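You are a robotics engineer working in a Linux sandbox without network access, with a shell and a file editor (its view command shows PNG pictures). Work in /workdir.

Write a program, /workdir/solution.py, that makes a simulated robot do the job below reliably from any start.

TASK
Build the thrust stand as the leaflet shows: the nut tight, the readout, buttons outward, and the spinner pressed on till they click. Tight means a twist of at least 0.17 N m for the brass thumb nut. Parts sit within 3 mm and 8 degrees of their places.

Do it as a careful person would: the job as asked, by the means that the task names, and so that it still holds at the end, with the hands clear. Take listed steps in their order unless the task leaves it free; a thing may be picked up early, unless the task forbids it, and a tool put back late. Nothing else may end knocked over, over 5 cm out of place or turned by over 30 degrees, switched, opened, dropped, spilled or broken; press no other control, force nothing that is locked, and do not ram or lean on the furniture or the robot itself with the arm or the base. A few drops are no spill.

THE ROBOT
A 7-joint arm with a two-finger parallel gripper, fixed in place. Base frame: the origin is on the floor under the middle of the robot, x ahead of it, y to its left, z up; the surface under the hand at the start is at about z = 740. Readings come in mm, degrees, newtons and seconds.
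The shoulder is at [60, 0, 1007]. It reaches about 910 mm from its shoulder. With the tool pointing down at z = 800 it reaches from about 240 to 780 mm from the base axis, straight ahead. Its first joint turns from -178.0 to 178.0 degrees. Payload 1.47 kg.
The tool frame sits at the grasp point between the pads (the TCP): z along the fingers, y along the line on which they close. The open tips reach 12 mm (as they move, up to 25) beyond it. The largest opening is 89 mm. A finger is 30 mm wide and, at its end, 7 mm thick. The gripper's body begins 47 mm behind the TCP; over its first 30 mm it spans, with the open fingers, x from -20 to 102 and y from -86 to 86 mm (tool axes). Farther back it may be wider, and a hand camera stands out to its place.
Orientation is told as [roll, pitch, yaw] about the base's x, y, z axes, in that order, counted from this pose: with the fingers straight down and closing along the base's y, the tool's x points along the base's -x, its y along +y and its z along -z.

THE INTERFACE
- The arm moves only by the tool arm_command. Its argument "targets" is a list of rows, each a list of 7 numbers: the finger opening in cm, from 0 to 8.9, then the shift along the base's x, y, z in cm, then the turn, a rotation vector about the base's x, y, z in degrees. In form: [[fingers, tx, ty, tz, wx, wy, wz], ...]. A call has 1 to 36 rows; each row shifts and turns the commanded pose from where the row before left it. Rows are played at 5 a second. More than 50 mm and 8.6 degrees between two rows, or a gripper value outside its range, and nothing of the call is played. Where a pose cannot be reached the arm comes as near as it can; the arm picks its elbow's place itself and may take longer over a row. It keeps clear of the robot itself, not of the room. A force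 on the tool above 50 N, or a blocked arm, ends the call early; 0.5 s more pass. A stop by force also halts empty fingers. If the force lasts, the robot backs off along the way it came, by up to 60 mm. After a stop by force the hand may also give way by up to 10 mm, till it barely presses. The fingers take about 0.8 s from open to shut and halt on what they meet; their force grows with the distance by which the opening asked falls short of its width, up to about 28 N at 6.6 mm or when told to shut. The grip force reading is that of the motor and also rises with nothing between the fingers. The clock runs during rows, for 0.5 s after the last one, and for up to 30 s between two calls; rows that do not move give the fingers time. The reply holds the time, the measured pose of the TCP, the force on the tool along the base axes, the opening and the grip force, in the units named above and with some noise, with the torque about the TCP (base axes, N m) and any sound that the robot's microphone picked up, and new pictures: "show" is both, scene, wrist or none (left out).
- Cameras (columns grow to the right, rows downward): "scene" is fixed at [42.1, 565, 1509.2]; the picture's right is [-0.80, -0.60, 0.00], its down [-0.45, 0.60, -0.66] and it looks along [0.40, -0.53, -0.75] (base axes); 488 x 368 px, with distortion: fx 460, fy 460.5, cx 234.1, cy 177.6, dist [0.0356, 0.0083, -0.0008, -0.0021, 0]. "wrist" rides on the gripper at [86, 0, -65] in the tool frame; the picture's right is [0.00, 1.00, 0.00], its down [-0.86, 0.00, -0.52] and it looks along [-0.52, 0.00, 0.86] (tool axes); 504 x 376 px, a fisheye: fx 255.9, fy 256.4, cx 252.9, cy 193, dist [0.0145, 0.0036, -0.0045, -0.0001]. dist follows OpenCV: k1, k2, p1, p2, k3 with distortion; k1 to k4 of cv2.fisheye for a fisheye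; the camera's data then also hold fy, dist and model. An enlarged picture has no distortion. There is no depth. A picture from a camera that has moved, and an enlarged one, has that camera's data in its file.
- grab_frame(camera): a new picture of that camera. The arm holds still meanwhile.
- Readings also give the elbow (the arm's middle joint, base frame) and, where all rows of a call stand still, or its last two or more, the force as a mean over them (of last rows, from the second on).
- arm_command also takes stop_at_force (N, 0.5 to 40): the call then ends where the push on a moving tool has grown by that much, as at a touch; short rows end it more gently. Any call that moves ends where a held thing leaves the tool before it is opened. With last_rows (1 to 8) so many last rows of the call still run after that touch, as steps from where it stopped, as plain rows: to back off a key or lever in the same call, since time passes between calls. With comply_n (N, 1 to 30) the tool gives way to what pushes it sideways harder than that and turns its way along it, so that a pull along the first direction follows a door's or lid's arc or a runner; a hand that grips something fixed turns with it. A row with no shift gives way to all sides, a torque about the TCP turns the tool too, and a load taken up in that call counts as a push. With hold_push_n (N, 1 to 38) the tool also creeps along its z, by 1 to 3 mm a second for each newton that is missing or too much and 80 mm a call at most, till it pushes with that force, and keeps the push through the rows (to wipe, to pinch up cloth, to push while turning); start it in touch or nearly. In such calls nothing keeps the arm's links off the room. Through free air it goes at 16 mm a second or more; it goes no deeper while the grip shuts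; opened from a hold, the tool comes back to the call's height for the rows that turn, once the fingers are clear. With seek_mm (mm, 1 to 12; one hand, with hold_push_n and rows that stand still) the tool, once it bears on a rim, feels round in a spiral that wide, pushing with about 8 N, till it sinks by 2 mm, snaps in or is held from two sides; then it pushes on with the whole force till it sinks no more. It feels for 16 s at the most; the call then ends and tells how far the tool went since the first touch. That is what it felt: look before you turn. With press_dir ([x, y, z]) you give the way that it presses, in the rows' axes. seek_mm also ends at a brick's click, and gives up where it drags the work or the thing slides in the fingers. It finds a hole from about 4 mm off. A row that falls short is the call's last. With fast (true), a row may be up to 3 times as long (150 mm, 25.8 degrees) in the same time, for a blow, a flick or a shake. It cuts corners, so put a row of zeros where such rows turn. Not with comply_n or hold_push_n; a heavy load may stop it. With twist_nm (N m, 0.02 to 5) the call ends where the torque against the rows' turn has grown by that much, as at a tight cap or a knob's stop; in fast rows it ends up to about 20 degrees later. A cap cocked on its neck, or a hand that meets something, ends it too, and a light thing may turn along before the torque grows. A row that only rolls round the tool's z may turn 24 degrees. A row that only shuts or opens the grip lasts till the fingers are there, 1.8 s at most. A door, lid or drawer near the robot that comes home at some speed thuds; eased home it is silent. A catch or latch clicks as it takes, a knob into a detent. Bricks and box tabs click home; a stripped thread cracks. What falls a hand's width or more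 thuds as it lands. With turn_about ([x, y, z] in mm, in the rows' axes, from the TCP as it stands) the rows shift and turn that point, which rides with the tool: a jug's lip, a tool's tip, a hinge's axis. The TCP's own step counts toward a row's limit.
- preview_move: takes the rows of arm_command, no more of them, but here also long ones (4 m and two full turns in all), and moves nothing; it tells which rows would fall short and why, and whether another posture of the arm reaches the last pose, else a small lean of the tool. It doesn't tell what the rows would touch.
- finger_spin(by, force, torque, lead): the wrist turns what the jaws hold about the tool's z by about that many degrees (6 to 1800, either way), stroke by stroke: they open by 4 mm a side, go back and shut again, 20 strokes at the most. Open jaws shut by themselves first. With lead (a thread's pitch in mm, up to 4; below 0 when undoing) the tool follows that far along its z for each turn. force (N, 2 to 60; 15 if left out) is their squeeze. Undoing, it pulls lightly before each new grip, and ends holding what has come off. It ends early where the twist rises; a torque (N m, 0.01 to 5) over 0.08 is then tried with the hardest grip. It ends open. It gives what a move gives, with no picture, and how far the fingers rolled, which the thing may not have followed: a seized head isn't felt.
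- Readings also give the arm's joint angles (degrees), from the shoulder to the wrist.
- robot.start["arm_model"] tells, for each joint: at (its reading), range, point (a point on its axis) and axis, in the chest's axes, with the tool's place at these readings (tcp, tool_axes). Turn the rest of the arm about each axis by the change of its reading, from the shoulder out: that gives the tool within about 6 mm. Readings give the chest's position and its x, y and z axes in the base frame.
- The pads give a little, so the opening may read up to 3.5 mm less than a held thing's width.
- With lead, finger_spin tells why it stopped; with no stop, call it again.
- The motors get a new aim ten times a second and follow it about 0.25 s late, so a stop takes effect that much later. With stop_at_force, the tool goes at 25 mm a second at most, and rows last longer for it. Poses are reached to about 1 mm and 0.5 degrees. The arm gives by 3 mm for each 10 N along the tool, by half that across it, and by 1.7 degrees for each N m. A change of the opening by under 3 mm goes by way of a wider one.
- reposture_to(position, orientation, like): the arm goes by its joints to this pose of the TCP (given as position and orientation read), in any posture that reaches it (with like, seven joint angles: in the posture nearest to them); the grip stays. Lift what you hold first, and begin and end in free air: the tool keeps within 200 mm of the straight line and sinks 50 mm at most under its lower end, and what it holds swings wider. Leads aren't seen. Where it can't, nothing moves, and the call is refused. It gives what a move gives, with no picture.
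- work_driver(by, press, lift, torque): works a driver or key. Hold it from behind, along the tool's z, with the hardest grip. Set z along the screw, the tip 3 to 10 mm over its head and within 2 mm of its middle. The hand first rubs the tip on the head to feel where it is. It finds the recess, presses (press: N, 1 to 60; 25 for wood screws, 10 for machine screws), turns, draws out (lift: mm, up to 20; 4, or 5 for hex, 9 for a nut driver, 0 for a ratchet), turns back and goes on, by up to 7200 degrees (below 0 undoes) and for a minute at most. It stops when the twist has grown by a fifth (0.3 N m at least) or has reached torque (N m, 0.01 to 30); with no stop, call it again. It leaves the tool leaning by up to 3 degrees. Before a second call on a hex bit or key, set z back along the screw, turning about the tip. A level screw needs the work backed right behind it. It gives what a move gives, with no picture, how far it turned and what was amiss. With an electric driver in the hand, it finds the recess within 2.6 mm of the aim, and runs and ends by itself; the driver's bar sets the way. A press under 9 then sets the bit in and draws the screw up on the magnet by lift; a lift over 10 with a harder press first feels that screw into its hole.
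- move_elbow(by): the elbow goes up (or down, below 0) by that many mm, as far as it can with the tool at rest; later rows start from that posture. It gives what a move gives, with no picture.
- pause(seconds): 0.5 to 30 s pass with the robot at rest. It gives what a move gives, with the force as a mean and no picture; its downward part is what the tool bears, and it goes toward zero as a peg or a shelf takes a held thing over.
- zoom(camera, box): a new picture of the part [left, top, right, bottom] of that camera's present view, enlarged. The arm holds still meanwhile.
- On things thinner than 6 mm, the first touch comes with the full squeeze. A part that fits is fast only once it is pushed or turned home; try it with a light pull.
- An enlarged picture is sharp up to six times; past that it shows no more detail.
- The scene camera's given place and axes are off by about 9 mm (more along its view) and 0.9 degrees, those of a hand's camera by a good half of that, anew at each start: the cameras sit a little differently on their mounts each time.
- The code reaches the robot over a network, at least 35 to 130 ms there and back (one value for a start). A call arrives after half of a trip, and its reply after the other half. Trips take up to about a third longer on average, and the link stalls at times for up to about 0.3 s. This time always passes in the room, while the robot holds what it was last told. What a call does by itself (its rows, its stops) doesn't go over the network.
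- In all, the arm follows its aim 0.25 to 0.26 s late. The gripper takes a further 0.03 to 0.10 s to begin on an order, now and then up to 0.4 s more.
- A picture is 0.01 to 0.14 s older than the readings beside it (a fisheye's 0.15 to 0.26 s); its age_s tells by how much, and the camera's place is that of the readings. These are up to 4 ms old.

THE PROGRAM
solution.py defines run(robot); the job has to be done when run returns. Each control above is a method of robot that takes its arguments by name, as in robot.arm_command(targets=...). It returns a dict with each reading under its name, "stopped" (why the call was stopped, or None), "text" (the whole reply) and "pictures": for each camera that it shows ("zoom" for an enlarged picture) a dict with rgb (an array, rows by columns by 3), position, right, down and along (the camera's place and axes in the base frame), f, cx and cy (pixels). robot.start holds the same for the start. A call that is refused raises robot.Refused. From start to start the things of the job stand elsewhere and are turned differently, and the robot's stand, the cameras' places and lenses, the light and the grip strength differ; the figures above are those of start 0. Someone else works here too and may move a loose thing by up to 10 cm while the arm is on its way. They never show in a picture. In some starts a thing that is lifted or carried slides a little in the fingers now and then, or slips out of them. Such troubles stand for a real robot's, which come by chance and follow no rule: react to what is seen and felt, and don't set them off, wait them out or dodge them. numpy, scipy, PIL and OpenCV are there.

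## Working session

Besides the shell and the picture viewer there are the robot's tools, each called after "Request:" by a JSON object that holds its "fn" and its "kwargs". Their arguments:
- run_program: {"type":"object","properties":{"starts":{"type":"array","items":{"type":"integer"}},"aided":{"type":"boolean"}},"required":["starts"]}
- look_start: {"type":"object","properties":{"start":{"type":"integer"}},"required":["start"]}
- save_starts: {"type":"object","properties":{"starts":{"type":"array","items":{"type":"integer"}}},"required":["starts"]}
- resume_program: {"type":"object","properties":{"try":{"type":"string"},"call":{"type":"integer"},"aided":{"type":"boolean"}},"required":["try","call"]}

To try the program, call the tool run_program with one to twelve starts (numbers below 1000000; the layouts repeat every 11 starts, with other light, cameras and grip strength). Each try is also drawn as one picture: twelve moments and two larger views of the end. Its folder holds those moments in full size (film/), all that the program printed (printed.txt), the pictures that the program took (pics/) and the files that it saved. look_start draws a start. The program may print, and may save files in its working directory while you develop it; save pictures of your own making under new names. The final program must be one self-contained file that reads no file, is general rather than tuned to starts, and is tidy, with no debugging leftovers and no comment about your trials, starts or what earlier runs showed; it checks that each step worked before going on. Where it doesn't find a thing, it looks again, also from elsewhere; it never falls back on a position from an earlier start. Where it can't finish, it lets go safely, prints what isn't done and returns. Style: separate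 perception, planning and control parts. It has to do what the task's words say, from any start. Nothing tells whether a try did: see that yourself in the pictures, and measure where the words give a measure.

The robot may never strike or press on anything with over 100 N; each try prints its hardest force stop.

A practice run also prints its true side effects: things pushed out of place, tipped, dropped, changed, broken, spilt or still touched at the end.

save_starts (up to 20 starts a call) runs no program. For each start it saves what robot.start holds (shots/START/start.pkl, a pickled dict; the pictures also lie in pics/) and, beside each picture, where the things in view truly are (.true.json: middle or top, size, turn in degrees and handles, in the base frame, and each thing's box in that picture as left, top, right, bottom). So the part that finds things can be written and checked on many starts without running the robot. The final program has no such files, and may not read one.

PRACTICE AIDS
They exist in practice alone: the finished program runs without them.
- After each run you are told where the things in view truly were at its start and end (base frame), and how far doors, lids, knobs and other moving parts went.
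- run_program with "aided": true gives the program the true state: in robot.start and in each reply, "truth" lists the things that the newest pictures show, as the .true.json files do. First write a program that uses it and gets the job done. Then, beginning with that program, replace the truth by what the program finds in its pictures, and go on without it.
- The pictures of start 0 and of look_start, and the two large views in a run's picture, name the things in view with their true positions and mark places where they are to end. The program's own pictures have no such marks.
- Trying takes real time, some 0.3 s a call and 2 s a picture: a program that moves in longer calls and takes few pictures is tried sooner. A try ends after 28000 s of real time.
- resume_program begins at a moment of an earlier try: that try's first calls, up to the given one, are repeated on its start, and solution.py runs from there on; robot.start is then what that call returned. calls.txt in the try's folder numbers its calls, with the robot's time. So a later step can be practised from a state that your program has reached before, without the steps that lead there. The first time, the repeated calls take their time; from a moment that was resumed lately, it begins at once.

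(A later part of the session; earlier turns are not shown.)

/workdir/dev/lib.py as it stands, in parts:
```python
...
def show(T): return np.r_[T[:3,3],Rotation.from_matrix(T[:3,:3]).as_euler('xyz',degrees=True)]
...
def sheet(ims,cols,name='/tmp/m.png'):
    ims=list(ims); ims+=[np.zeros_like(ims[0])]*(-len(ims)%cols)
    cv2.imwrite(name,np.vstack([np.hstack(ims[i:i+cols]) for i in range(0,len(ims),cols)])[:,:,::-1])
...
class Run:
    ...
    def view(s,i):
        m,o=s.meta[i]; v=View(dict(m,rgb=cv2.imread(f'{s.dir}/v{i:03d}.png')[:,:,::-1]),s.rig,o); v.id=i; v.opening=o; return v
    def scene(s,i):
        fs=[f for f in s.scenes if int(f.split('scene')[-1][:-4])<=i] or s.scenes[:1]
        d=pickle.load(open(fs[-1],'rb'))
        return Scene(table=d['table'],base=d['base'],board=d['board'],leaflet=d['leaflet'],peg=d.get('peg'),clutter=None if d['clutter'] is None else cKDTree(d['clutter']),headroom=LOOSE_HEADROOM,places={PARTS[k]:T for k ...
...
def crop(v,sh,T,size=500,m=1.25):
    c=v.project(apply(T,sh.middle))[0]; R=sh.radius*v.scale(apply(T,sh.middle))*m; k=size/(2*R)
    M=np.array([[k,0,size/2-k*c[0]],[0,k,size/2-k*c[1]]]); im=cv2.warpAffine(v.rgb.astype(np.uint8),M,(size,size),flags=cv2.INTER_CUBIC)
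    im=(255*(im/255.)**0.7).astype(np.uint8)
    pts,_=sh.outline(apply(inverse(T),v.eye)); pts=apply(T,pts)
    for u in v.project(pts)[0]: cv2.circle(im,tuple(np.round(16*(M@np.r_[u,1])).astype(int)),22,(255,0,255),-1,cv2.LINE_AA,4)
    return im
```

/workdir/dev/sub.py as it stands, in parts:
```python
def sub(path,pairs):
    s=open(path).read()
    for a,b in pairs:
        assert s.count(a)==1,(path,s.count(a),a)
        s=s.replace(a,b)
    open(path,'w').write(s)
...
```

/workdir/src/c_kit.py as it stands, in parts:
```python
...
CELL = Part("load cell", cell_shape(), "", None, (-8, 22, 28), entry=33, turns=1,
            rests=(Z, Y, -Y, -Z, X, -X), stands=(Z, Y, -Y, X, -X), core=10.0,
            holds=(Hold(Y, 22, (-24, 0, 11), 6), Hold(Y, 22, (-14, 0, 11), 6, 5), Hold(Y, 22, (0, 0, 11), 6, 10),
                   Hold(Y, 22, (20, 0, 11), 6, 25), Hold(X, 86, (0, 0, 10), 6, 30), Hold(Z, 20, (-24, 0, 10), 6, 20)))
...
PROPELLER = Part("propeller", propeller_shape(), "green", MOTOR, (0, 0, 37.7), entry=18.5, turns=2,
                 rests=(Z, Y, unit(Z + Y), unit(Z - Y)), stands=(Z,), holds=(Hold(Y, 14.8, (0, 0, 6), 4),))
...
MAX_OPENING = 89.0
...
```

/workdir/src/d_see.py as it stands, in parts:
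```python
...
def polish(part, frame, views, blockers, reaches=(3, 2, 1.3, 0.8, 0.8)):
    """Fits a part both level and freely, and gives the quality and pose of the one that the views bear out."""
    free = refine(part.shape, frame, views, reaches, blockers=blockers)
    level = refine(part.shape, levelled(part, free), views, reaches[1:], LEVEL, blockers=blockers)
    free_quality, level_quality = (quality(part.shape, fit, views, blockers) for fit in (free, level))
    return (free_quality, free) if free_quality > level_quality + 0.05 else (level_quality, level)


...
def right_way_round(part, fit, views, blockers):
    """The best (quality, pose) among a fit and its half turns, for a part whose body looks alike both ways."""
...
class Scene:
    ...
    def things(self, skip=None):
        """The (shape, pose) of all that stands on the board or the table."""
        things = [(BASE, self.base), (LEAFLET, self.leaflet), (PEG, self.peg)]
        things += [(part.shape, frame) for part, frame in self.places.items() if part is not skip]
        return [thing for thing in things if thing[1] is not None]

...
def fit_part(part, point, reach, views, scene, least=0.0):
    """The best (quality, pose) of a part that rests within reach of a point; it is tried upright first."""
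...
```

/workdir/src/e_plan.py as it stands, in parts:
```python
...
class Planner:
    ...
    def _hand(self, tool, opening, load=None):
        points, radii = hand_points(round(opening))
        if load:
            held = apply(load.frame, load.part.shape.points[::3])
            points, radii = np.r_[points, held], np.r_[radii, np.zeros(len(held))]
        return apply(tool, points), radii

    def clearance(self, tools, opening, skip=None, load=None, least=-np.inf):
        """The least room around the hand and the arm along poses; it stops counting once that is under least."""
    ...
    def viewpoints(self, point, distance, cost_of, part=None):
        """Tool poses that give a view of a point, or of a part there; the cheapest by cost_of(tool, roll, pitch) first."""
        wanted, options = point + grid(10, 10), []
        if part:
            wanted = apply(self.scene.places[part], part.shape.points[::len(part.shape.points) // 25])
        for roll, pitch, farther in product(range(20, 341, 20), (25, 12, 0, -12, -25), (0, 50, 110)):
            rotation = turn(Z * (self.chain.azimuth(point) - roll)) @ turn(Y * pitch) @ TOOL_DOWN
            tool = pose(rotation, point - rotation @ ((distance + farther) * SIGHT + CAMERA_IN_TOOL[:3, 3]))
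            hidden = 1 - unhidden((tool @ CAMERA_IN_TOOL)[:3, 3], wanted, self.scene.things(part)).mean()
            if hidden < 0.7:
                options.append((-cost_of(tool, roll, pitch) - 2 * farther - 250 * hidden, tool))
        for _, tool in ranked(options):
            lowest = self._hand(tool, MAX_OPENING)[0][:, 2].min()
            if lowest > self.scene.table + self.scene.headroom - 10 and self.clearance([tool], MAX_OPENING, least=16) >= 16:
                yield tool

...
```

```bash
cd /workdir; sed -n 331,640p src/f_act.py; cat dev/debug.py dev/drops.py dev/build.sh
```

```text
    def confirm(self, part):
        """Checks from where the hand is that a part has not been moved, and sharpens its pose."""
        scene = self.scene
        view = self.arm.picture(scene.middle(part), part.shape.radius + 24)
        blockers, views = scene.things(part), self.close_views[part][-2:] + [view]
        if quality(part.shape, scene.places[part], [view], blockers, 1.0) < 0.8 * self.CREDIBLE:
            return False
        frame = polish(part, scene.places[part], views, blockers, (1.5, 1, 0.8))[1]
        self.place(part, grounded(part, frame, views, scene), views)
        return True

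    def check_load(self, load):
        """Brings the pose of a held part up to date; tells whether it is still near enough to how it was taken."""
        if not self.arm.is_holding:
            raise Trouble("it has left the fingers")
        shape = load.part.shape
        view = self.arm.picture(apply(self.arm.tool @ load.frame, shape.middle), shape.radius + 14)
        expected = view.tool @ load.frame
        score, found = held_pose(load.part, expected, view)
        is_near = score > 0.9 * self.CREDIBLE
        if not is_near:
            score, found = held_pose(load.part, expected, view, anywhere=True)
        if (is_near or score > 0.5) and np.abs(apply(found, shape.points) - apply(expected, shape.points)).max() > 1:
            load.frame = inverse(view.tool) @ found
        return is_near

    def check_base(self, load):
        """Follows small shifts of the base, where that can be seen past the held part."""
        scene = self.scene
        view = self.arm.picture(apply(scene.base, 20 * Z), 105)
        blockers = scene.things(load.part)[1:] + [(load.part.shape, view.tool @ load.frame)]
        if view.sees(apply(scene.base, BASE.points), blockers).mean() < 0.2:
            return
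        base = refine(BASE, scene.base, [view], (2.5, 1.5, 1, 0.8), SLIDING, blockers=blockers)
        if quality(BASE, base, [view], blockers) < 0.8 * self.CREDIBLE:
            self.is_oriented = False
            raise Trouble("the base is no longer where it was")
        scene.base = base


class Builder:
    """Carries out the steps of the leaflet and checks each."""
    ROUNDS = 18
    PECKS = ((0, 0), (0.8, 0), (-0.8, 0), (0, 0.9), (0, -0.9), (1.8, 0.5), (-1.8, -0.5), (-1, 1.6), (1, -1.6))

    def __init__(self, robot):
        self.arm, self.scene = Arm(robot), Scene()
        self.planner = Planner(self.arm.chain, self.scene)
        self.eyes = Eyes(self.arm, self.scene, self.planner)
        self.load, self.fast, self.failed_grips = None, set(), []

    def build(self):
        """Works on the first open step till none is left, starting from a new look after any trouble."""
        fitted, rounds = self.scene.fitted, Counter()
        while len(fitted) < len(STEPS):
            part = STEPS[len(fitted)]
            rounds[part] += 1
            if rounds[part] > self.ROUNDS:
                raise Trouble(f"the {part.name} would not go on")
            try:
                if not self.eyes.is_oriented:
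                    self.eyes.survey()
                self.advance(part)
            except Trouble as trouble:
                print(f"{part.name}: {trouble}")
                self.free_hand()
                self.review()

    def sits_within(self, part, height, twist=6.0):
        """Whether a part, as last measured, is upright on its seat and at most a height over it."""
        if not self.scene.is_over_seat(part, self.scene.middle(part), 15):
            return False
        return all(np.less(self.scene.misfit(part), (2.5, height, 6.0, twist)))

    def is_home(self, part):
        twist = 3.5 if part is PROPELLER else 6.0
        return self.sits_within(part, 2.4, twist) and (part in self.fast or not part.fixing)

    def advance(self, part):
        """Looks at a part and does the next thing that it needs."""
        self.eyes.locate(part)
        if self.is_home(part):
            self.accept(part)
        elif part is PROPELLER and self.sits_within(part, 2.4, 180):
            self.swing_propeller()
        elif part.fixing == "screw" and self.sits_within(part, part.snug + 2.5):
            self.tighten(part)
        elif part.fixing == "click" and self.sits_within(part, part.entry - 2):
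            self.press_home(part)
        elif not self.fast.intersection(STEPS[STEPS.index(part) + 1:]):
            self.fast.discard(part)
            self.bring(part)

    def accept(self, part):
        """Counts a step as done, unless it has disturbed the part that it bears on."""
        self.scene.fitted.append(part)
        under = BEARS_ON.get(part)
        if under and not (self.eyes.inspect(under) and self.is_home(under)):
            del self.scene.fitted[STEPS.index(under):]

    def review(self):
        """Opens the steps again whose parts are not fast and have been knocked off their seats."""
        fitted = self.scene.fitted
        while self.eyes.is_oriented and fitted and fitted[-1] not in self.fast:
            if self.eyes.inspect(fitted[-1]) and self.is_home(fitted[-1]):
                return
            fitted.pop()

    def bring(self, part):
        """Takes a part and fits it, or gets it to where it can be taken better."""
        scene = self.scene
        for other in STEPS[STEPS.index(part) + 1:]:
            if (other in scene.places and not self.eyes.close_views[other]
                    and np.linalg.norm(scene.middle(other) - scene.middle(part)) < 75 + other.shape.radius):
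                self.eyes.inspect(other)
        move = self.planner.next_move(part, self.failed_grips)
        if move is None:
            return self.rake(part)
        self.failed_grips.append(scene.places[part] @ move.grip)
        self.pick(part, move)
        self.failed_grips.clear()
        return self.fit(move.goal) if move.fits else self.set_down(move.goal)

    def rake(self, part):
        """Pushes a hemmed-in part into the open."""
        stroke = self.planner.rake_for(part)
        if stroke is None:
            raise Trouble("there is no way to take it")
        start, end = stroke
        self.reach_down(start, 0.0)
        self.arm.feel(end, 6, step=3)
        self.eyes.place(part, shifted(self.scene.places[part], unit((end - start)[:3, 3]) * RAKE_STROKE))
        self.arm.travel([shifted(self.arm.aim, Z * STANDOFF - 3 * unit((end - start)[:3, 3]))], 10)

    def reach_down(self, tool, opening):
        """Brings the empty fingers gently down to a pose."""
        self.eyes.go(shifted(tool, Z * 35), opening)
        if self.arm.feel(tool, 4, step=3):
            raise Trouble("the fingers met something on the way to it")

    def pick(self, part, move):
        arm, scene = self.arm, self.scene
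        self.eyes.go(scene.places[part] @ move.grip @ pose(origin=-Z * STANDOFF), move.opening)
        if not self.eyes.confirm(part):
            raise Trouble("it is no longer where it was")
        target = scene.places[part] @ move.grip
        touched = arm.feel(target, 4, step=4)
        if np.linalg.norm((arm.tool - target)[:3, 3]) > 3.5:
            arm.travel([target @ pose(origin=-Z * STANDOFF)], 10)
            raise Trouble("the fingers met something on the way to it")
        if touched:
            arm.travel([arm.tool @ pose(origin=-Z * (1 + tip_reach(move.width) - tip_reach(move.opening)))], 3)
        arm.set_grip(0)
        if abs(arm.opening - move.width + 1) > 2.7:
            arm.set_grip(move.opening)
            arm.travel([target @ pose(origin=-Z * STANDOFF)], 10)
            raise Trouble("the fingers did not close on it")
        slack = inverse(arm.tool) @ target
        slack = pose(turn(turn_of(slack[:3, :3]) * Y), slack[:3, 3] * (1, 0, 1))
        self.load = Load(part, slack @ inverse(move.grip), move.width)
        arm.travel([shifted(arm.aim, Z * LIFT)], 9)
        if part is PROPELLER and scene.peg is None:
            scene.peg = scene.places[part]

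    def holding(self, frame):
        """The tool's pose that gives the held part a pose."""
        return frame @ inverse(self.load.frame)

    def gap(self, frame):
        """How far the held part is over a pose."""
        if not self.arm.is_holding:
            raise Trouble("it has left the fingers")
        return (self.arm.tool @ self.load.frame - frame)[2, 3]

    def let_go(self, frame):
        """Opens the fingers, draws them back, and notes where the part has been left."""
        arm, load = self.arm, self.load
        arm.set_grip(min(load.width + 10, MAX_OPENING))
        self.load = None
        self.eyes.place(load.part, frame, self.eyes.close_views[load.part])
        arm.travel([arm.aim @ pose(origin=-Z * STANDOFF)], 10)

    def set_down(self, goal):
        arm, load = self.arm, self.load
        self.eyes.go(self.holding(shifted(goal, Z * 30)), load=load)
        self.eyes.check_load(load)
        if self.planner.can_leave(load.part, goal, inverse(load.frame), load.width, 0.0):
            arm.travel([self.holding(shifted(goal, Z * 16))], 10)
        arm.feel(shifted(arm.aim, -Z * (self.gap(goal) + 2 * load.part.shape.radius)), 2.5)
        self.let_go(goal)

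    def fit(self, seat):
        """Puts the held part onto its pins, peg or stud, trying a little aside where it lands on a rim."""
        arm, load, part = self.arm, self.load, self.load.part
        self.eyes.go(self.holding(shifted(seat, Z * (part.entry + 20))), load=load)
        self.eyes.check_base(load)
        seat, across = self.scene.nearest_seat(part, seat), arm.tool[:3, 1]
        for ahead, aside in self.PECKS:
            aim = shifted(seat, ahead * np.cross(across, Z) + aside * across)
            rest = shifted(aim, Z * part.snug)
            is_near = self.eyes.check_load(load)
            if not is_near or not self.planner.can_leave(part, rest, inverse(load.frame), load.width, 1.0):
                raise Trouble("it has slid too far in the fingers")
            arm.travel([self.holding(shifted(aim, Z * (part.entry + 5)))], 8)
            if self.slide_on(rest):
                return self.click_and_leave(seat) if part is READOUT else self.let_go(seat)
            arm.travel([shifted(arm.aim, Z * (part.entry + 8 - self.gap(seat)))], 5)
        raise Trouble("it does not slide on")

    def slide_on(self, rest):
        """Lowers the held part toward rest, giving way to what guides it; tells whether it got there."""
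        part = self.load.part
        if not self.arm.feel(self.holding(shifted(rest, -Z * 7)), 4):
            raise Trouble("nothing is there to bear it")
        before = np.inf
        while 1.5 < self.gap(rest) < before - 2.5:
            before = self.gap(rest)
            self.arm.push(SLIDING_FORCE, 6 + int(before / 3))
        return self.gap(rest) < min(4.0, (part.entry - part.snug) / 2)

    def click_and_leave(self, seat):
        """Presses the held part home; it counts as fast if the last thing heard is its click."""
        part, heard = self.load.part, len(self.arm.sounds)
        self.arm.push(CLICK_FORCE, 10)
        self.let_go(seat)
        if any(word in sound for sound in self.arm.sounds[heard:][-1:] for word in ("snap", "click")):
            self.fast.add(part)

    def press_home(self, part):
        """Presses on the middle of a part with the shut fingertips, clear of its buttons."""
        arm = self.arm
        top = apply(self.scene.places[part], (0, 4 * (part is READOUT), part.shape.high[2]))
        tool = pose(turn(Z * heading(self.scene.base[:3, 0])) @ TOOL_DOWN, top + Z * tip_reach(0))
        self.reach_down(shifted(tool, Z * 5), 0.0)
        if arm.feel(shifted(tool, -Z * 8), 3, step=1):
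            arm.push(CLICK_FORCE + 6, 10)
            self.fast.add(part)
        arm.travel([shifted(arm.aim, Z * STANDOFF)], 10)

    def tighten(self, part):
        """Screws the nut down from where it sits on the stud till the twist is reached."""
        arm, hold = self.arm, part.holds[0]
        seat, above = self.scene.seats(part)[0], self.scene.misfit(part)[1]
        origin = seat[:3, 3] + Z * (above + hold.spot[2] - hold.depth + tip_reach(hold.width))
        self.reach_down(pose(turn(Z * (arm.chain.azimuth(origin) - 100)) @ TOOL_DOWN, origin), hold.width + 12)
        if any(arm.spin(1440, NUT_PITCH, NUT_TORQUE) for _ in range(3)):
            self.fast.add(part)
        arm.set_grip(hold.width + 14)
        arm.travel([shifted(arm.aim, Z * STANDOFF)], 10)

    def swing_propeller(self):
        """Turns the propeller on its shaft into line, with the fingers loosely astride one blade."""
        arm, tools = self.arm, self.planner.swing_for(self.arm.tool)
        if tools is None:
            raise Trouble("there is no way to turn it")
        self.reach_down(tools[0], BLADE_WIDTH + 10)
        if any(arm.feel(tool, 4) for tool in tools[1:]):
            raise Trouble("it does not turn")
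        arm.set_grip(BLADE_WIDTH)
        arm.set_grip(BLADE_WIDTH + 10)
        self.eyes.place(PROPELLER, self.scene.nearest_seat(PROPELLER, tools[-1]), self.eyes.close_views[PROPELLER])
        arm.travel([shifted(arm.aim, Z * STANDOFF)], 10)

    def free_hand(self):
        """Puts down what the hand holds, or notes where that must have fallen, and stands clear."""
        arm, scene, load = self.arm, self.scene, self.load
        if load and arm.is_holding:
            with suppress(Trouble):
                self.put_aside()
        if self.load:
            if arm.is_holding:
                with suppress(Trouble):
                    arm.feel(shifted(arm.aim, -Z * 250), 2.5, step=3)
            arm.set_grip(min(load.width + 10, MAX_OPENING))
            self.load, point = None, apply(arm.tool @ load.frame, load.part.shape.middle)
            self.eyes.lose(load.part, point)
            if scene.is_over_seat(load.part, point, 12):
                self.eyes.place(load.part, scene.nearest_seat(load.part, arm.tool @ load.frame))
        self.eyes.stand_clear()

    def put_aside(self):
        """Sets the held part down on a free spot: standing if that can be done, else as it hangs."""
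        arm, load, part = self.arm, self.load, self.load.part
        if arm.opening < load.width - 4:
            hang = apply(arm.tool @ load.frame, part.shape.points)[:, 2].max() - apply(arm.tool, Z * 18)[2]
            load.frame, load.width = inverse(arm.tool) @ shifted(arm.tool @ load.frame, -Z * hang), arm.opening
        spots = self.planner.free_spots(part, arm.tool[:3, 3])
        hanging = (arm.tool @ load.frame)[2, :3]
        for up in sorted(part.stands, key=lambda up: -up @ hanging) + [hanging]:
            goal = self.planner.stand_for(part, up, inverse(load.frame), load.width, spots, 0.0)
            if goal is not None:
                return self.set_down(goal)
        return None


def run(robot):
    builder = Builder(robot)
    try:
        builder.build()
    except (Trouble, LookupError, robot.Refused) as trouble:
        print(f"Stopped: {trouble}.")
    with suppress(Trouble, robot.Refused):
        builder.free_hand()
    missing = [part.name for part in STEPS if part not in builder.scene.fitted]
    print("Not done: " + ", ".join(missing) if missing else "The thrust stand is built.")


# ---- dev only ----
import time as _time, pickle as _pickle, builtins as _bi, traceback as _tb
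np.set_printoptions(precision=2,suppress=True,linewidth=200)
_T0=_time.time(); _S={'arm':None,'n':0,'depth':0}
import warnings; warnings.simplefilter('ignore',UserWarning)
def _show(T): return np.round(np.r_[T[:3,3],Rotation.from_matrix(T[:3,:3]).as_euler('xyz',degrees=True)],1)
def _log(*a):
    arm=_S['arm']
    with open('log.txt','a') as f: _bi.print(f"[{_time.time()-_T0:4.0f} {arm.reading['t'] if arm else 0:5.0f} #{_S['n']}]",*a,file=f)
def _wrap(owner,name,after=None,before=None):
    f=getattr(owner,name) if not isinstance(owner,dict) else owner[name]
    def g(*a,**k):
        if before: before(*a,**k)
        r=f(*a,**k)
        if after: after(r,*a,**k)
        return r
    if isinstance(owner,dict): owner[name]=g
    else: setattr(owner,name,g)
_G=globals()
def _init(r,self,robot): _S['arm']=self
_wrap(Arm,'__init__',_init)
def _note(r,self,reply):
    _S['n']+=1
    if reply.get('heard') or (r and 'changed by as much' not in r): _log('   note',(r or '')[:90],reply.get('heard'),reply['joint angles'],reply['gripper_width'],reply['position'])
    if 'short' in reply['text']: _log('   SHORT',reply['text'][:300].replace('\n',' '))
_wrap(Arm,'_note',_note)
_S['views']=[]
def _vinit(r,self,picture,rig,opening):
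    _S['n']+=1; self.id=_S['n']; _S['views'].append((self.id,{k:picture[k] for k in ('position','right','down','along','f','cx','cy')},opening))
    cv2.imwrite(f'v{self.id:03d}.png',picture['rgb'][:,:,::-1]); _pickle.dump(_S['views'],open('views.pkl','wb'))
_wrap(View,'__init__',_vinit)
def _ids(vs): return [v.id for v in vs]
def _dump(sc,rig):
    _pickle.dump(dict(corr=rig.correction,table=sc.table,base=sc.base,board=sc.board,leaflet=sc.leaflet,peg=sc.peg,places={p.name:T for p,T in sc.places.items()},fitted=[p.name for p in sc.fitted],clutter=None if sc.clutter is None else sc.clutter.data),open(f"scene{_S['n']:03d}.pkl",'wb'))
_wrap(_G,'calibrate',lambda r,rig,base,views:_log('calib',_show(r),_show(rig.correction),np.array([quality(BASE,r,[v]) for v in views]),_ids(views)))
_wrap(_G,'sight_part',lambda r,part,floor,*a,**k:_log(' sight',part.name,round(r[0],2),None if r[1] is None else _show(r[1]),_ids(floor.views)[0]))
_wrap(_G,'find_flat',lambda r,*a:_log(' flat',round(r[0],2),_show(r[1])))
def _insp0(self,part): _S['i0']=_S['n']; _S['T0']=self.scene.places[part]
def _insp(r,self,part,*a):
    sc=self.scene
    if not r: _log('inspect',part.name,'FAILED',_show(_S['T0']),_S.get('q'),[v[0] for v in _S['views'] if v[0]>_S['i0']]); return _dump(sc,self.arm.rig)
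    T=sc.places[part]; vs=self.close_views[part]
    _log('inspect',part.name,_show(T),np.array([quality(part.shape,T,[v],sc.things(part)) for v in vs]),_ids(vs),np.array(sc.misfit(part)) if sc.is_over_seat(part,sc.middle(part),15) else ''); _dump(sc,self.arm.rig)
_wrap(Eyes,'inspect',_insp,_insp0)
def _conf(r,self,part):
    sc=self.scene; T=sc.places[part]; _log(' confirm',r,_show(T),np.array([quality(part.shape,T,[v],sc.things(part)) for v in self.close_views[part]]) if r else _S.get('q'))
_wrap(Eyes,'confirm',_conf)
def _held(r,part,expected,view,anywhere=False):
    d=inverse(view.tool); a=apply(d@r[1],part.shape.middle)-apply(d@expected,part.shape.middle)
    _log(' held','ANY' if anywhere else '',view.id,round(r[0],2),round(quality(part.shape,expected,[view]),2),'shift',a,'turn',turn_of((d@r[1]@inverse(d@expected))[:3,:3]))
    _pickle.dump((part.name,expected),open(f'held{view.id:03d}.pkl','wb'))
_wrap(_G,'held_pose',_held)
def _move(m,self,part,failed):
    if m is None: return _log('move NONE')
    a,b=self.scene.places[part]@m.grip,m.goal@m.grip
    _log('move',part.name,'FIT' if m.fits else f'DOWN {_show(m.goal)}',m.width,m.opening,'tilt',round(angle_between(a[:3,2],-Z)),round(angle_between(b[:3,2],-Z)),'at',np.round(m.grip[:3,3]))
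_wrap(Planner,'next_move',_move)
def _state(tag):
    def f(r,self,*a,**k):
        arm=_S['arm']; b=_S.get('b'); extra=''
        if b and b.load and _S.get('rest') is not None: extra=f"off {(arm.tool@b.load.frame-_S['rest'])[:3,3]}"
        _log('  ',tag,r if tag!='push' else a,f"err {(arm.tool-arm.aim)[:3,3]}" if not r and tag=='feel' else '','F',arm.reading['wrist_force'],'w',arm.opening,extra)
    return f
for _n in ('feel','push','spin'): _wrap(Arm,_n,_state(_n))
_wrap(Arm,'set_grip',lambda r,self,o:o==0 and _log('   shut',self.opening,self.reading['grasp_force'],self.reading['wrist_force'],self.angles.round()))
def _binit(r,self,robot): _S['b']=self
_wrap(Builder,'__init__',_binit)
def _slide(self,rest,*a): _S['rest']=rest; _log('   start off',(self.arm.tool@self.load.frame-rest)[:3,3],self.arm.angles.round())
_wrap(Builder,'slide_on',None,_slide)
for _n in ('let_go','set_down'): _wrap(Builder,_n,None,lambda *a:_S.update(rest=None))
for _n in ('press_home','swing_propeller','rake','put_aside','accept'): _wrap(Builder,_n,None,lambda *a,n=_n:_log(n.upper(),*[p.name for p in a[1:]]))
_wrap(Eyes,'overlook',None,lambda self,p,*a:_log('overlook',len(p)))
_wrap(Arm,'reposture',lambda r,self,g:_log('REPOSTURE',self.angles),lambda self,g:_log('twisted',self.angles))
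def _cb(self,load): _S['base0']=self.scene.base
_wrap(Eyes,'check_base',lambda r,self,load:_log(' base',_show(self.scene.base),(self.scene.base-_S['base0'])[:2,3],_S['q']),_cb)
_wrap(_G,'quality',lambda r,*a,**k:_S.update(q=round(r,2)))
def _trouble(self,*a): Exception.__init__(self,*a); _log('TROUBLE',*a,_tb.extract_stack()[-3].name,_tb.extract_stack()[-4].name)
Trouble.__init__=_trouble

# ---- dev only: lets go of parts on purpose, to exercise the recovery ----
_D={'rng':None,'count':{}}
_travel=Arm.travel
def _dropping(self,corners,step=45.0,opening=None):
    b=_S['b']
    if _D['rng'] is None: _D['rng']=np.random.default_rng(int(self.robot.start['pictures']['wrist']['rgb'].sum()))
    rng=_D['rng']
    if b.load and len(corners)>=3 and _D['count'].get(b.load.part,0)<1 and rng.random()<DROP_CHANCE.get(b.load.part.name,0):
        _D['count'][b.load.part]=1
        legs=[self._eased(s,g,step,j) for s,g,j in zip([self.aim]+corners,corners,[self.angles[6]]*2+[0.0]*len(corners))]
        rows=sum(legs,[]); k=int(min(len(rows)-1,len(legs[0])+rng.integers(2,12))); k=min(k,32); out=[]
        for i,t in enumerate(rows[:k+3]):
            g=0 if i<k else min(8.9,(b.load.width+14)/10)
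            out.append(np.round(np.r_[g,(t[:3,3]-self.aim[:3,3])/10,turn_of(t[:3,:3]@self.aim[:3,:3].T)],5).tolist()); self.aim=t
        self._note(self.robot.arm_command(targets=out)); self.set_grip(0)
        raise Trouble('TEST DROP')
    return _travel(self,corners,step,opening)
Arm.travel=_dropping
DROP_CHANCE={'readout':.5,'load cell':.5,'thumb nut':.7,'motor post':.7,'motor':.7,'propeller':.5,'spinner':.8}
#!/bin/sh
# build.sh [dev [extra.py ...]]
cd /workdir; cat src/[a-f]_*.py > solution.py
if [ "$1" = dev ]; then shift; cat dev/debug.py "$@" >> solution.py; fi
python3 -m pyflakes solution.py 2>/dev/null; python3 -c "import ast;ast.parse(open('solution.py').read())"
```

```bash
cd /workdir; cat dev/lib.py dev/t_sight.py dev/surveys.py dev/sub.py; awk 'length>120{print FILENAME": "FNR}' src/*.py; ls runs/018_start2 | head -30; grep -n "177\|181\|277\|281" runs/018_start2/log.txt | head
```

```text
import sys,pickle,glob,json,time,warnings; warnings.simplefilter('ignore',UserWarning)
for f in sorted(glob.glob('/workdir/src/[a-d]*.py')): exec(open(f).read())
np.set_printoptions(precision=2,suppress=True,linewidth=150)
def show(T): return np.r_[T[:3,3],Rotation.from_matrix(T[:3,:3]).as_euler('xyz',degrees=True)]
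def truth(s):
    th={}
    for c in ['scene','wrist']:
        for t in json.load(open(f'/workdir/shots/{s}/pics/000_{c}.true.json'))['things']: th[t['name'].split()[-1]]=t
    return th
def load(s,kind,rig): return [View(pickle.load(open(f'/workdir/runs/008_start{s}/{kind}_{i}.pkl','rb')),rig,89) for i in range(6)]
KEY={'readout':'module','load cell':'cell','thumb nut':'nut','motor post':'post','motor':'motor','propeller':'propeller','spinner':'cap'}
def overlay(view,items,size=None):
    im=view.rgb.astype(np.uint8).copy(); im=cv2.resize(im,None,fx=2,fy=2,interpolation=cv2.INTER_CUBIC)
    for shape,frame in items:
        pts,_=shape.outline(apply(inverse(frame),view.eye)); pts=apply(frame,pts); pts=pts[view.sees(pts)] if len(pts) else pts
        for u in view.project(pts)[0]: cv2.circle(im,(int(round(2*u[0]+.5)),int(round(2*u[1]+.5))),2,(255,0,255),-1)
    return cv2.resize(im,(size,size),interpolation=cv2.INTER_AREA) if size else im
def sheet(ims,cols,name='/tmp/m.png'):
    ims=list(ims); ims+=[np.zeros_like(ims[0])]*(-len(ims)%cols)
    cv2.imwrite(name,np.vstack([np.hstack(ims[i:i+cols]) for i in range(0,len(ims),cols)])[:,:,::-1])
PARTS={p.name:p for p in STEPS}
class Run:
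    def __init__(s,name):
        s.dir=f'/workdir/runs/{name}'; s.meta={i:(m,o) for i,m,o in pickle.load(open(s.dir+'/views.pkl','rb'))}
        s.scenes=sorted(glob.glob(s.dir+'/scene*.pkl'),key=lambda f:int(f.split('scene')[-1][:-4])); s.rig=Rig()
        if s.scenes: s.rig.correction=pickle.load(open(s.scenes[0],'rb'))['corr']
    def view(s,i):
        m,o=s.meta[i]; v=View(dict(m,rgb=cv2.imread(f'{s.dir}/v{i:03d}.png')[:,:,::-1]),s.rig,o); v.id=i; v.opening=o; return v
    def scene(s,i):
        fs=[f for f in s.scenes if int(f.split('scene')[-1][:-4])<=i] or s.scenes[:1]
        d=pickle.load(open(fs[-1],'rb'))
        return Scene(table=d['table'],base=d['base'],board=d['board'],leaflet=d['leaflet'],peg=d.get('peg'),clutter=None if d['clutter'] is None else cKDTree(d['clutter']),headroom=LOOSE_HEADROOM,places={PARTS[k]:T for k,T in d['places'].items()},fitted=[PARTS[k] for k in d['fitted']])
    def held(s,i):
        n,T=pickle.load(open(f'{s.dir}/held{i:03d}.pkl','rb')); return PARTS[n],T
def crop(v,sh,T,size=500,m=1.25):
    c=v.project(apply(T,sh.middle))[0]; R=sh.radius*v.scale(apply(T,sh.middle))*m; k=size/(2*R)
    M=np.array([[k,0,size/2-k*c[0]],[0,k,size/2-k*c[1]]]); im=cv2.warpAffine(v.rgb.astype(np.uint8),M,(size,size),flags=cv2.INTER_CUBIC)
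    im=(255*(im/255.)**0.7).astype(np.uint8)
    pts,_=sh.outline(apply(inverse(T),v.eye)); pts=apply(T,pts)
    for u in v.project(pts)[0]: cv2.circle(im,tuple(np.round(16*(M@np.r_[u,1])).astype(int)),22,(255,0,255),-1,cv2.LINE_AA,4)
    return im
exec(open('/workdir/dev/surveys.py').read())
cv2.setNumThreads(1)
for name,s,views,scene in surveys(sys.argv[1:]):
    th=truth(s); t0=time.time()
    if scene.clutter is None: scene.clutter=find_clutter(views,scene.table,scene.things())
    floor=Floor(views,scene.table+23,[t for t in scene.things() if t[0] is LEAFLET]); line=name+' '
    for part in sorted(STEPS,key=lambda p:(p.colour not in COLOURS,-p.shape.radius)):
        t1=time.time(); q,T=sight_part(part,floor,scene)
        if T is None: line+='| NONE'; continue
        if q>.25: scene.places[part]=T
        d=np.linalg.norm(apply(T,part.shape.middle)-th[KEY[part.name]]['centre'])
        line+=f'| {KEY[part.name][:4]} {q:.2f} {d:.0f}{"!!!" if d>12 else ""} {"" if T[2,2]>.9 else "LY"} {time.time()-t1:.0f}s'
    print(line,round(time.time()-t0,1),flush=True)
exec(open('/workdir/dev/lib.py').read())
import os,re
def surveys(names=None):
    """(label, layout, views, scene) for every recorded survey"""
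    cal=pickle.load(open('/workdir/dev/cals.pkl','rb'))
    for d in sorted(glob.glob('/workdir/runs/0*_start*')):
        name=os.path.basename(d); s=int(name.split('start')[1])
        if names and not any(n in name for n in names): continue
        if name.startswith('008') and s in (5,9,10):
            corr,base,board,leaf=cal[s]; yield name,s,load(s,'wide',Rig(corr)),Scene(base=base,board=board,leaflet=leaf)
        elif int(name[:3])>=13 and os.path.exists(d+'/views.pkl') and glob.glob(d+'/scene*.pkl'):
            R=Run(name); ids=sorted(R.meta)[:11]; sc=R.scene(0); sc.places={}; sc.fitted=[]
            yield name,s%11,[R.view(i) for i in ids],sc
def sub(path,pairs):
    s=open(path).read()
    for a,b in pairs:
        assert s.count(a)==1,(path,s.count(a),a)
        s=s.replace(a,b)
    open(path,'w').write(s)
def between(path,a,b,new):
    s=open(path).read(); assert s.count(a)==1,(s.count(a),a); i=s.index(a); j=s.index(b,i+1) if b else len(s)
    open(path,'w').write(s[:i]+new+s[j:])
src/e_plan.py: 230
src/e_plan.py: 242
calls.txt
film
film.png
held098.pkl
held104.pkl
held110.pkl
held116.pkl
held122.pkl
held128.pkl
held134.pkl
held143.pkl
log.txt
pics
printed.txt
scene080.pkl
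scene087.pkl
scene156.pkl
scene181.pkl
scene230.pkl
scene285.pkl
scene293.pkl
scene305.pkl
solution.py
v006.png
v011.png
v015.png
v019.png
v023.png
v028.png
v032.png
25:[ 281   173 #108]    push (9.0, 11)  F [0.4, 0.0, -0.2] w 15.3 off [-1.6  -0.32 10.95]
27:[ 289   177 #111]    start off [-0.22  0.08 22.83] [ -2.   4.   3. 136.  -0.  40. -93.]
53:[ 470   282 #181] inspect propeller FAILED [521.6 407.8 758.9  -0.  -14.8  39.3] 0.12 [177, 181]
54:[ 470   282 #181]  sight propeller 0.0 None 161
55:[ 470   282 #181] overlook 10
62:[ 670   424 #285] inspect propeller FAILED [522.9 409.1 756.6   4.6 -15.7  38.6] 0.12 [277, 281, 285]
```

```bash
cd /workdir; cat > /tmp/t1.py <<'E'
exec(open('/workdir/dev/lib.py').read())
cv2.setNumThreads(1)
R=Run('018_start2'); ims=[]
for ids,pt in (((177,181),(521.6,407.8,763)),((277,281),(522.9,409.1,761))):
    sc=R.scene(ids[0]); sc.places.pop(PROPELLER,None); vs=[R.view(i) for i in ids]; t=time.time()
    q,T=fit_part(PROPELLER,np.array(pt),14,vs,sc); print(ids,q,None if T is None else show(T),time.time()-t)
    if T is not None: ims+=[crop(v,PROPELLER.shape,T,400) for v in vs]
R=Run('016_start7')
for ids in ((261,265),(286,290)):
    sc=R.scene(ids[1]); T=sc.places[CELL]; vs=[R.view(i) for i in ids]; t=time.time()
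    fit=polish(CELL,T,vs,sc.things(CELL)); q,T2=right_way_round(CELL,fit,vs,sc.things(CELL)); print(ids,fit[0],show(fit[1]),q,show(T2),time.time()-t)
    ims+=[crop(v,CELL.shape,T2,400) for v in vs]
sheet(ims,4)
E
OMP_NUM_THREADS=1 python3 /tmp/t1.py
```

```text
(177, 181) 0.6694781457695198 [517.46 409.54 763.31  61.65 -15.11  39.  ] 4.076653003692627
(277, 281) 0.6792644553062216 [517.66 409.62 763.24  61.57 -14.61  39.4 ] 3.804417133331299
(261, 265) 0.6052774415571093 [793.48 351.72 750.7  -90.     0.    91.27] 0.6949429483921924 [773.49 351.33 750.69  90.     0.    91.3 ] 0.7178785800933838
(286, 290) 0.6101394368809034 [592.52 394.45 758.42 -90.    -0.   126.88] 0.6182579765886406 [576.19 382.88 758.42  90.    -0.   126.89] 0.7454402446746826
```

View /tmp/m.png

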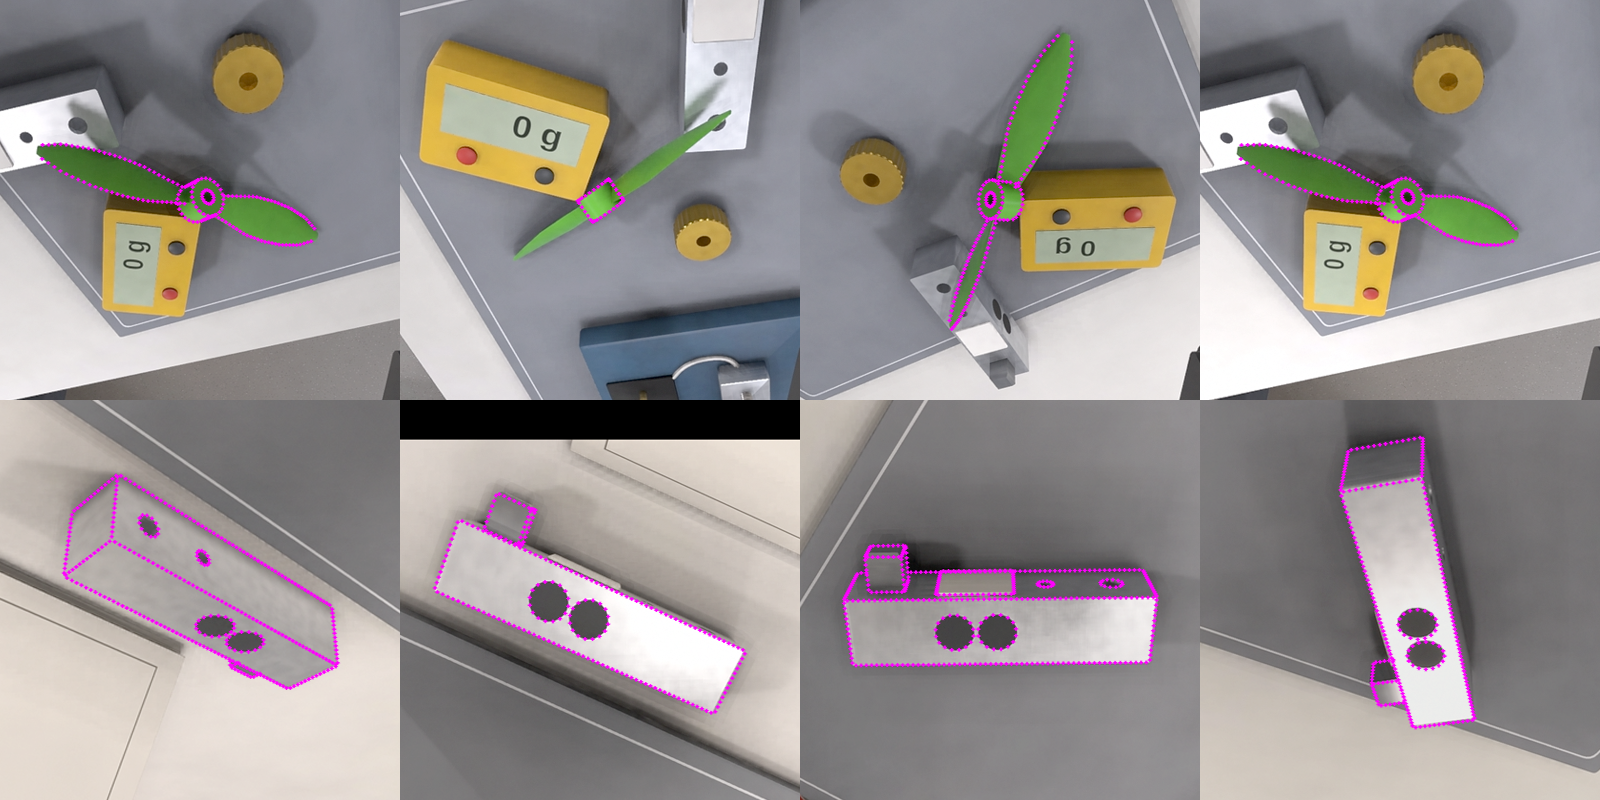

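```bash
cd /workdir; python3 - <<'E'
exec(open('dev/sub.py').read())
sub('src/e_plan.py',[('''"""Tool poses that give a view of a point, or of a part there; the cheapest by cost_of(tool, roll, pitch) first."""''','''"""Tool poses that show a point, or a part there; the cheapest by cost_of(tool, roll, pitch) first."""'''),
('''            lowest = self._hand(tool, MAX_OPENING)[0][:, 2].min()
            if lowest > self.scene.table + self.scene.headroom - 10 and self.clearance([tool], MAX_OPENING, least=16) >= 16:
''','''            height = self._hand(tool, MAX_OPENING)[0][:, 2].min() - self.scene.table
            if height > self.scene.headroom - 10 and self.clearance([tool], MAX_OPENING, least=16) >= 16:
''')])
E
sh dev/build.sh dev; rm -rf dev/src_019; cp -r src dev/src_019
```

```text
(no output)
```

Request:
{"fn": "run_program", "kwargs": {"starts": [3,5,9,10]}}

```text
start 3: the program ran to its end; ended at 884 s after 438 calls; force stops 0; side effects: none; picture: runs/019_start3/film.png
truly, at the start (base frame, mm): thrust stand base middle [554.0, 227.0, 778.0], turned -89.0 degrees; load cell middle [538.0, 396.0, 763.0], turned -87.0 degrees; motor post middle [699.0, 342.0, 783.0], turned 153.0 degrees; test motor middle [712.0, 23.0, 776.0], turned 132.0 degrees; green test propeller middle [647.0, 48.0, 757.0], turned -74.0 degrees; brass thumb nut middle [468.0, 532.0, 747.0], turned -87.0 degrees; spinner cap middle [699.0, 78.0, 760.0], turned 177.0 degrees; readout module middle [437.0, 324.0, 757.0], turned 0.0 degrees; grey work board middle [584.0, 227.0, 749.0], turned -89.0 degrees
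truly, at the end (base frame, mm): thrust stand base middle [554.0, 227.0, 778.0], turned -89.0 degrees; load cell middle [576.0, 235.0, 791.0], turned -89.0 degrees; motor post middle [577.0, 203.0, 831.0], turned 92.0 degrees; test motor middle [577.0, 203.0, 884.0], turned 92.0 degrees; green test propeller middle [578.0, 203.0, 899.0], turned -90.0 degrees; brass thumb nut middle [576.0, 267.0, 803.0], turned 127.0 degrees; spinner cap middle [577.0, 203.0, 917.0], turned -150.0 degrees; readout module middle [520.0, 246.0, 776.0], turned -89.0 degrees; grey work board middle [584.0, 227.0, 749.0], turned -89.0 degrees; thrust stand leaflet middle [888.0, 241.0, 873.0], turned -83.0 degrees
thumb nut: stopped in row 18: the held thing left the tool; the commanded pose is now the measured one
The thrust stand is built.

start 5: the program ran to its end; ended at 818 s after 391 calls; force stops 0; side effects: none; picture: runs/019_start5/film.png
truly, at the start (base frame, mm): thrust stand base middle [488.0, 134.0, 778.0], turned -91.0 degrees; load cell middle [433.0, 329.0, 763.0], turned 59.0 degrees; motor post middle [505.0, 247.0, 783.0], turned -140.0 degrees; test motor middle [593.0, -163.0, 768.0], turned -92.0 degrees; green test propeller middle [574.0, -48.0, 757.0], turned -76.0 degrees; brass thumb nut middle [560.0, 324.0, 755.0], turned -110.0 degrees; spinner cap middle [400.0, 229.0, 760.0], turned -36.0 degrees; readout module middle [569.0, 252.0, 758.0], turned 176.0 degrees; grey work board middle [518.0, 133.0, 749.0], turned -91.0 degrees
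truly, at the end (base frame, mm): thrust stand base middle [488.0, 134.0, 778.0], turned -91.0 degrees; load cell middle [510.0, 141.0, 791.0], turned -91.0 degrees; motor post middle [509.0, 109.0, 831.0], turned -91.0 degrees; test motor middle [510.0, 109.0, 884.0], turned 180.0 degrees; green test propeller middle [510.0, 109.0, 899.0], turned -92.0 degrees; brass thumb nut middle [511.0, 174.0, 803.0], turned -156.0 degrees; spinner cap middle [510.0, 109.0, 917.0], turned 22.0 degrees; readout module middle [454.0, 155.0, 776.0], turned -91.0 degrees; grey work board middle [518.0, 133.0, 749.0], turned -91.0 degrees; thrust stand leaflet middle [832.0, 98.0, 873.0], turned -97.0 degrees
The thrust stand is built.

start 9: the program ran to its end; ended at 1620 s after 864 calls; force stops 0; side effects: none; picture: runs/019_start9/film.png
truly, at the start (base frame, mm): thrust stand base middle [545.0, 90.0, 778.0], turned -87.0 degrees; load cell middle [583.0, 386.0, 755.0], turned -169.0 degrees; motor post middle [514.0, 337.0, 783.0], turned 53.0 degrees; test motor middle [551.0, -74.0, 776.0], turned 21.0 degrees; green test propeller middle [643.0, -86.0, 757.0], turned -72.0 degrees; brass thumb nut middle [441.0, 196.0, 755.0], turned -52.0 degrees; spinner cap middle [438.0, 137.0, 760.0], turned 159.0 degrees; readout module middle [461.0, 306.0, 758.0], turned 87.0 degrees; grey work board middle [575.0, 91.0, 749.0], turned -87.0 degrees; thrust stand leaflet middle [852.0, 76.0, 873.0], turned -89.0 degrees; folded orange t-shirt middle [553.0, -365.0, 771.0], turned -89.0 degrees; folded orange t-shirt middle [562.0, -372.0, 750.0], turned -91.0 degrees
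truly, at the end (base frame, mm): thrust stand base middle [545.0, 90.0, 778.0], turned -87.0 degrees; load cell middle [567.0, 99.0, 791.0], turned -87.0 degrees; motor post middle [568.0, 67.0, 831.0], turned -177.0 degrees; test motor middle [568.0, 67.0, 884.0], turned -86.0 degrees; green test propeller middle [569.0, 67.0, 899.0], turned -88.0 degrees; brass thumb nut middle [565.0, 131.0, 803.0], turned 42.0 degrees; spinner cap middle [568.0, 67.0, 917.0], turned 74.0 degrees; readout module middle [510.0, 108.0, 776.0], turned -87.0 degrees; grey work board middle [575.0, 91.0, 749.0], turned -87.0 degrees; thrust stand leaflet middle [852.0, 76.0, 873.0], turned -89.0 degrees
readout: the base does not look as it should
readout: the base does not look as it should
readout: the base does not look as it should
load cell: stopped in row 9: the held thing left the tool; the commanded pose is now the measured one
load cell: it is no longer where it was
load cell: it has slid too far in the fingers
load cell: it has slid too far in the fingers
load cell: stopped in row 8: the held thing left the tool; the commanded pose is now the measured one
motor post: stopped in row 9: the held thing left the tool; the commanded pose is now the measured one
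spinner: there is no way to take it
The thrust stand is built.

start 10: the program ran to its end; ended at 1130 s after 558 calls; force stops 0; side effects: none; picture: runs/019_start10/film.png
truly, at the start (base frame, mm): thrust stand base middle [440.0, 85.0, 778.0], turned -90.0 degrees; load cell middle [534.0, 346.0, 764.0], turned 87.0 degrees; motor post middle [325.0, 361.0, 775.0], turned 27.0 degrees; test motor middle [342.0, 210.0, 776.0], turned 18.0 degrees; green test propeller middle [530.0, -95.0, 757.0], turned -75.0 degrees; brass thumb nut middle [299.0, 301.0, 747.0], turned -97.0 degrees; spinner cap middle [306.0, -26.0, 752.0], turned -141.0 degrees; readout module middle [608.0, 241.0, 758.0], turned 5.0 degrees; folded orange t-shirt middle [453.0, -365.0, 771.0], turned -89.0 degrees; folded orange t-shirt middle [462.0, -372.0, 750.0], turned -91.0 degrees; grey work board middle [470.0, 85.0, 749.0], turned -90.0 degrees; thrust stand leaflet middle [749.0, -15.0, 873.0], turned -89.0 degrees
truly, at the end (base frame, mm): thrust stand base middle [440.0, 85.0, 778.0], turned -90.0 degrees; load cell middle [462.0, 93.0, 791.0], turned -90.0 degrees; motor post middle [462.0, 61.0, 831.0], turned -180.0 degrees; test motor middle [463.0, 61.0, 884.0], turned -89.0 degrees; green test propeller middle [462.0, 61.0, 899.0], turned -90.0 degrees; brass thumb nut middle [462.0, 125.0, 803.0], turned -125.0 degrees; spinner cap middle [463.0, 61.0, 917.0], turned -140.0 degrees; readout module middle [406.0, 105.0, 776.0], turned -90.0 degrees; grey work board middle [470.0, 85.0, 749.0], turned -90.0 degrees; thrust stand leaflet middle [749.0, -15.0, 873.0], turned -89.0 degrees
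motor: stopped in row 9: the held thing left the tool; the commanded pose is now the measured one
motor: it has slipped in the fingers
propeller: it has slid too far in the fingers
The thrust stand is built.
```

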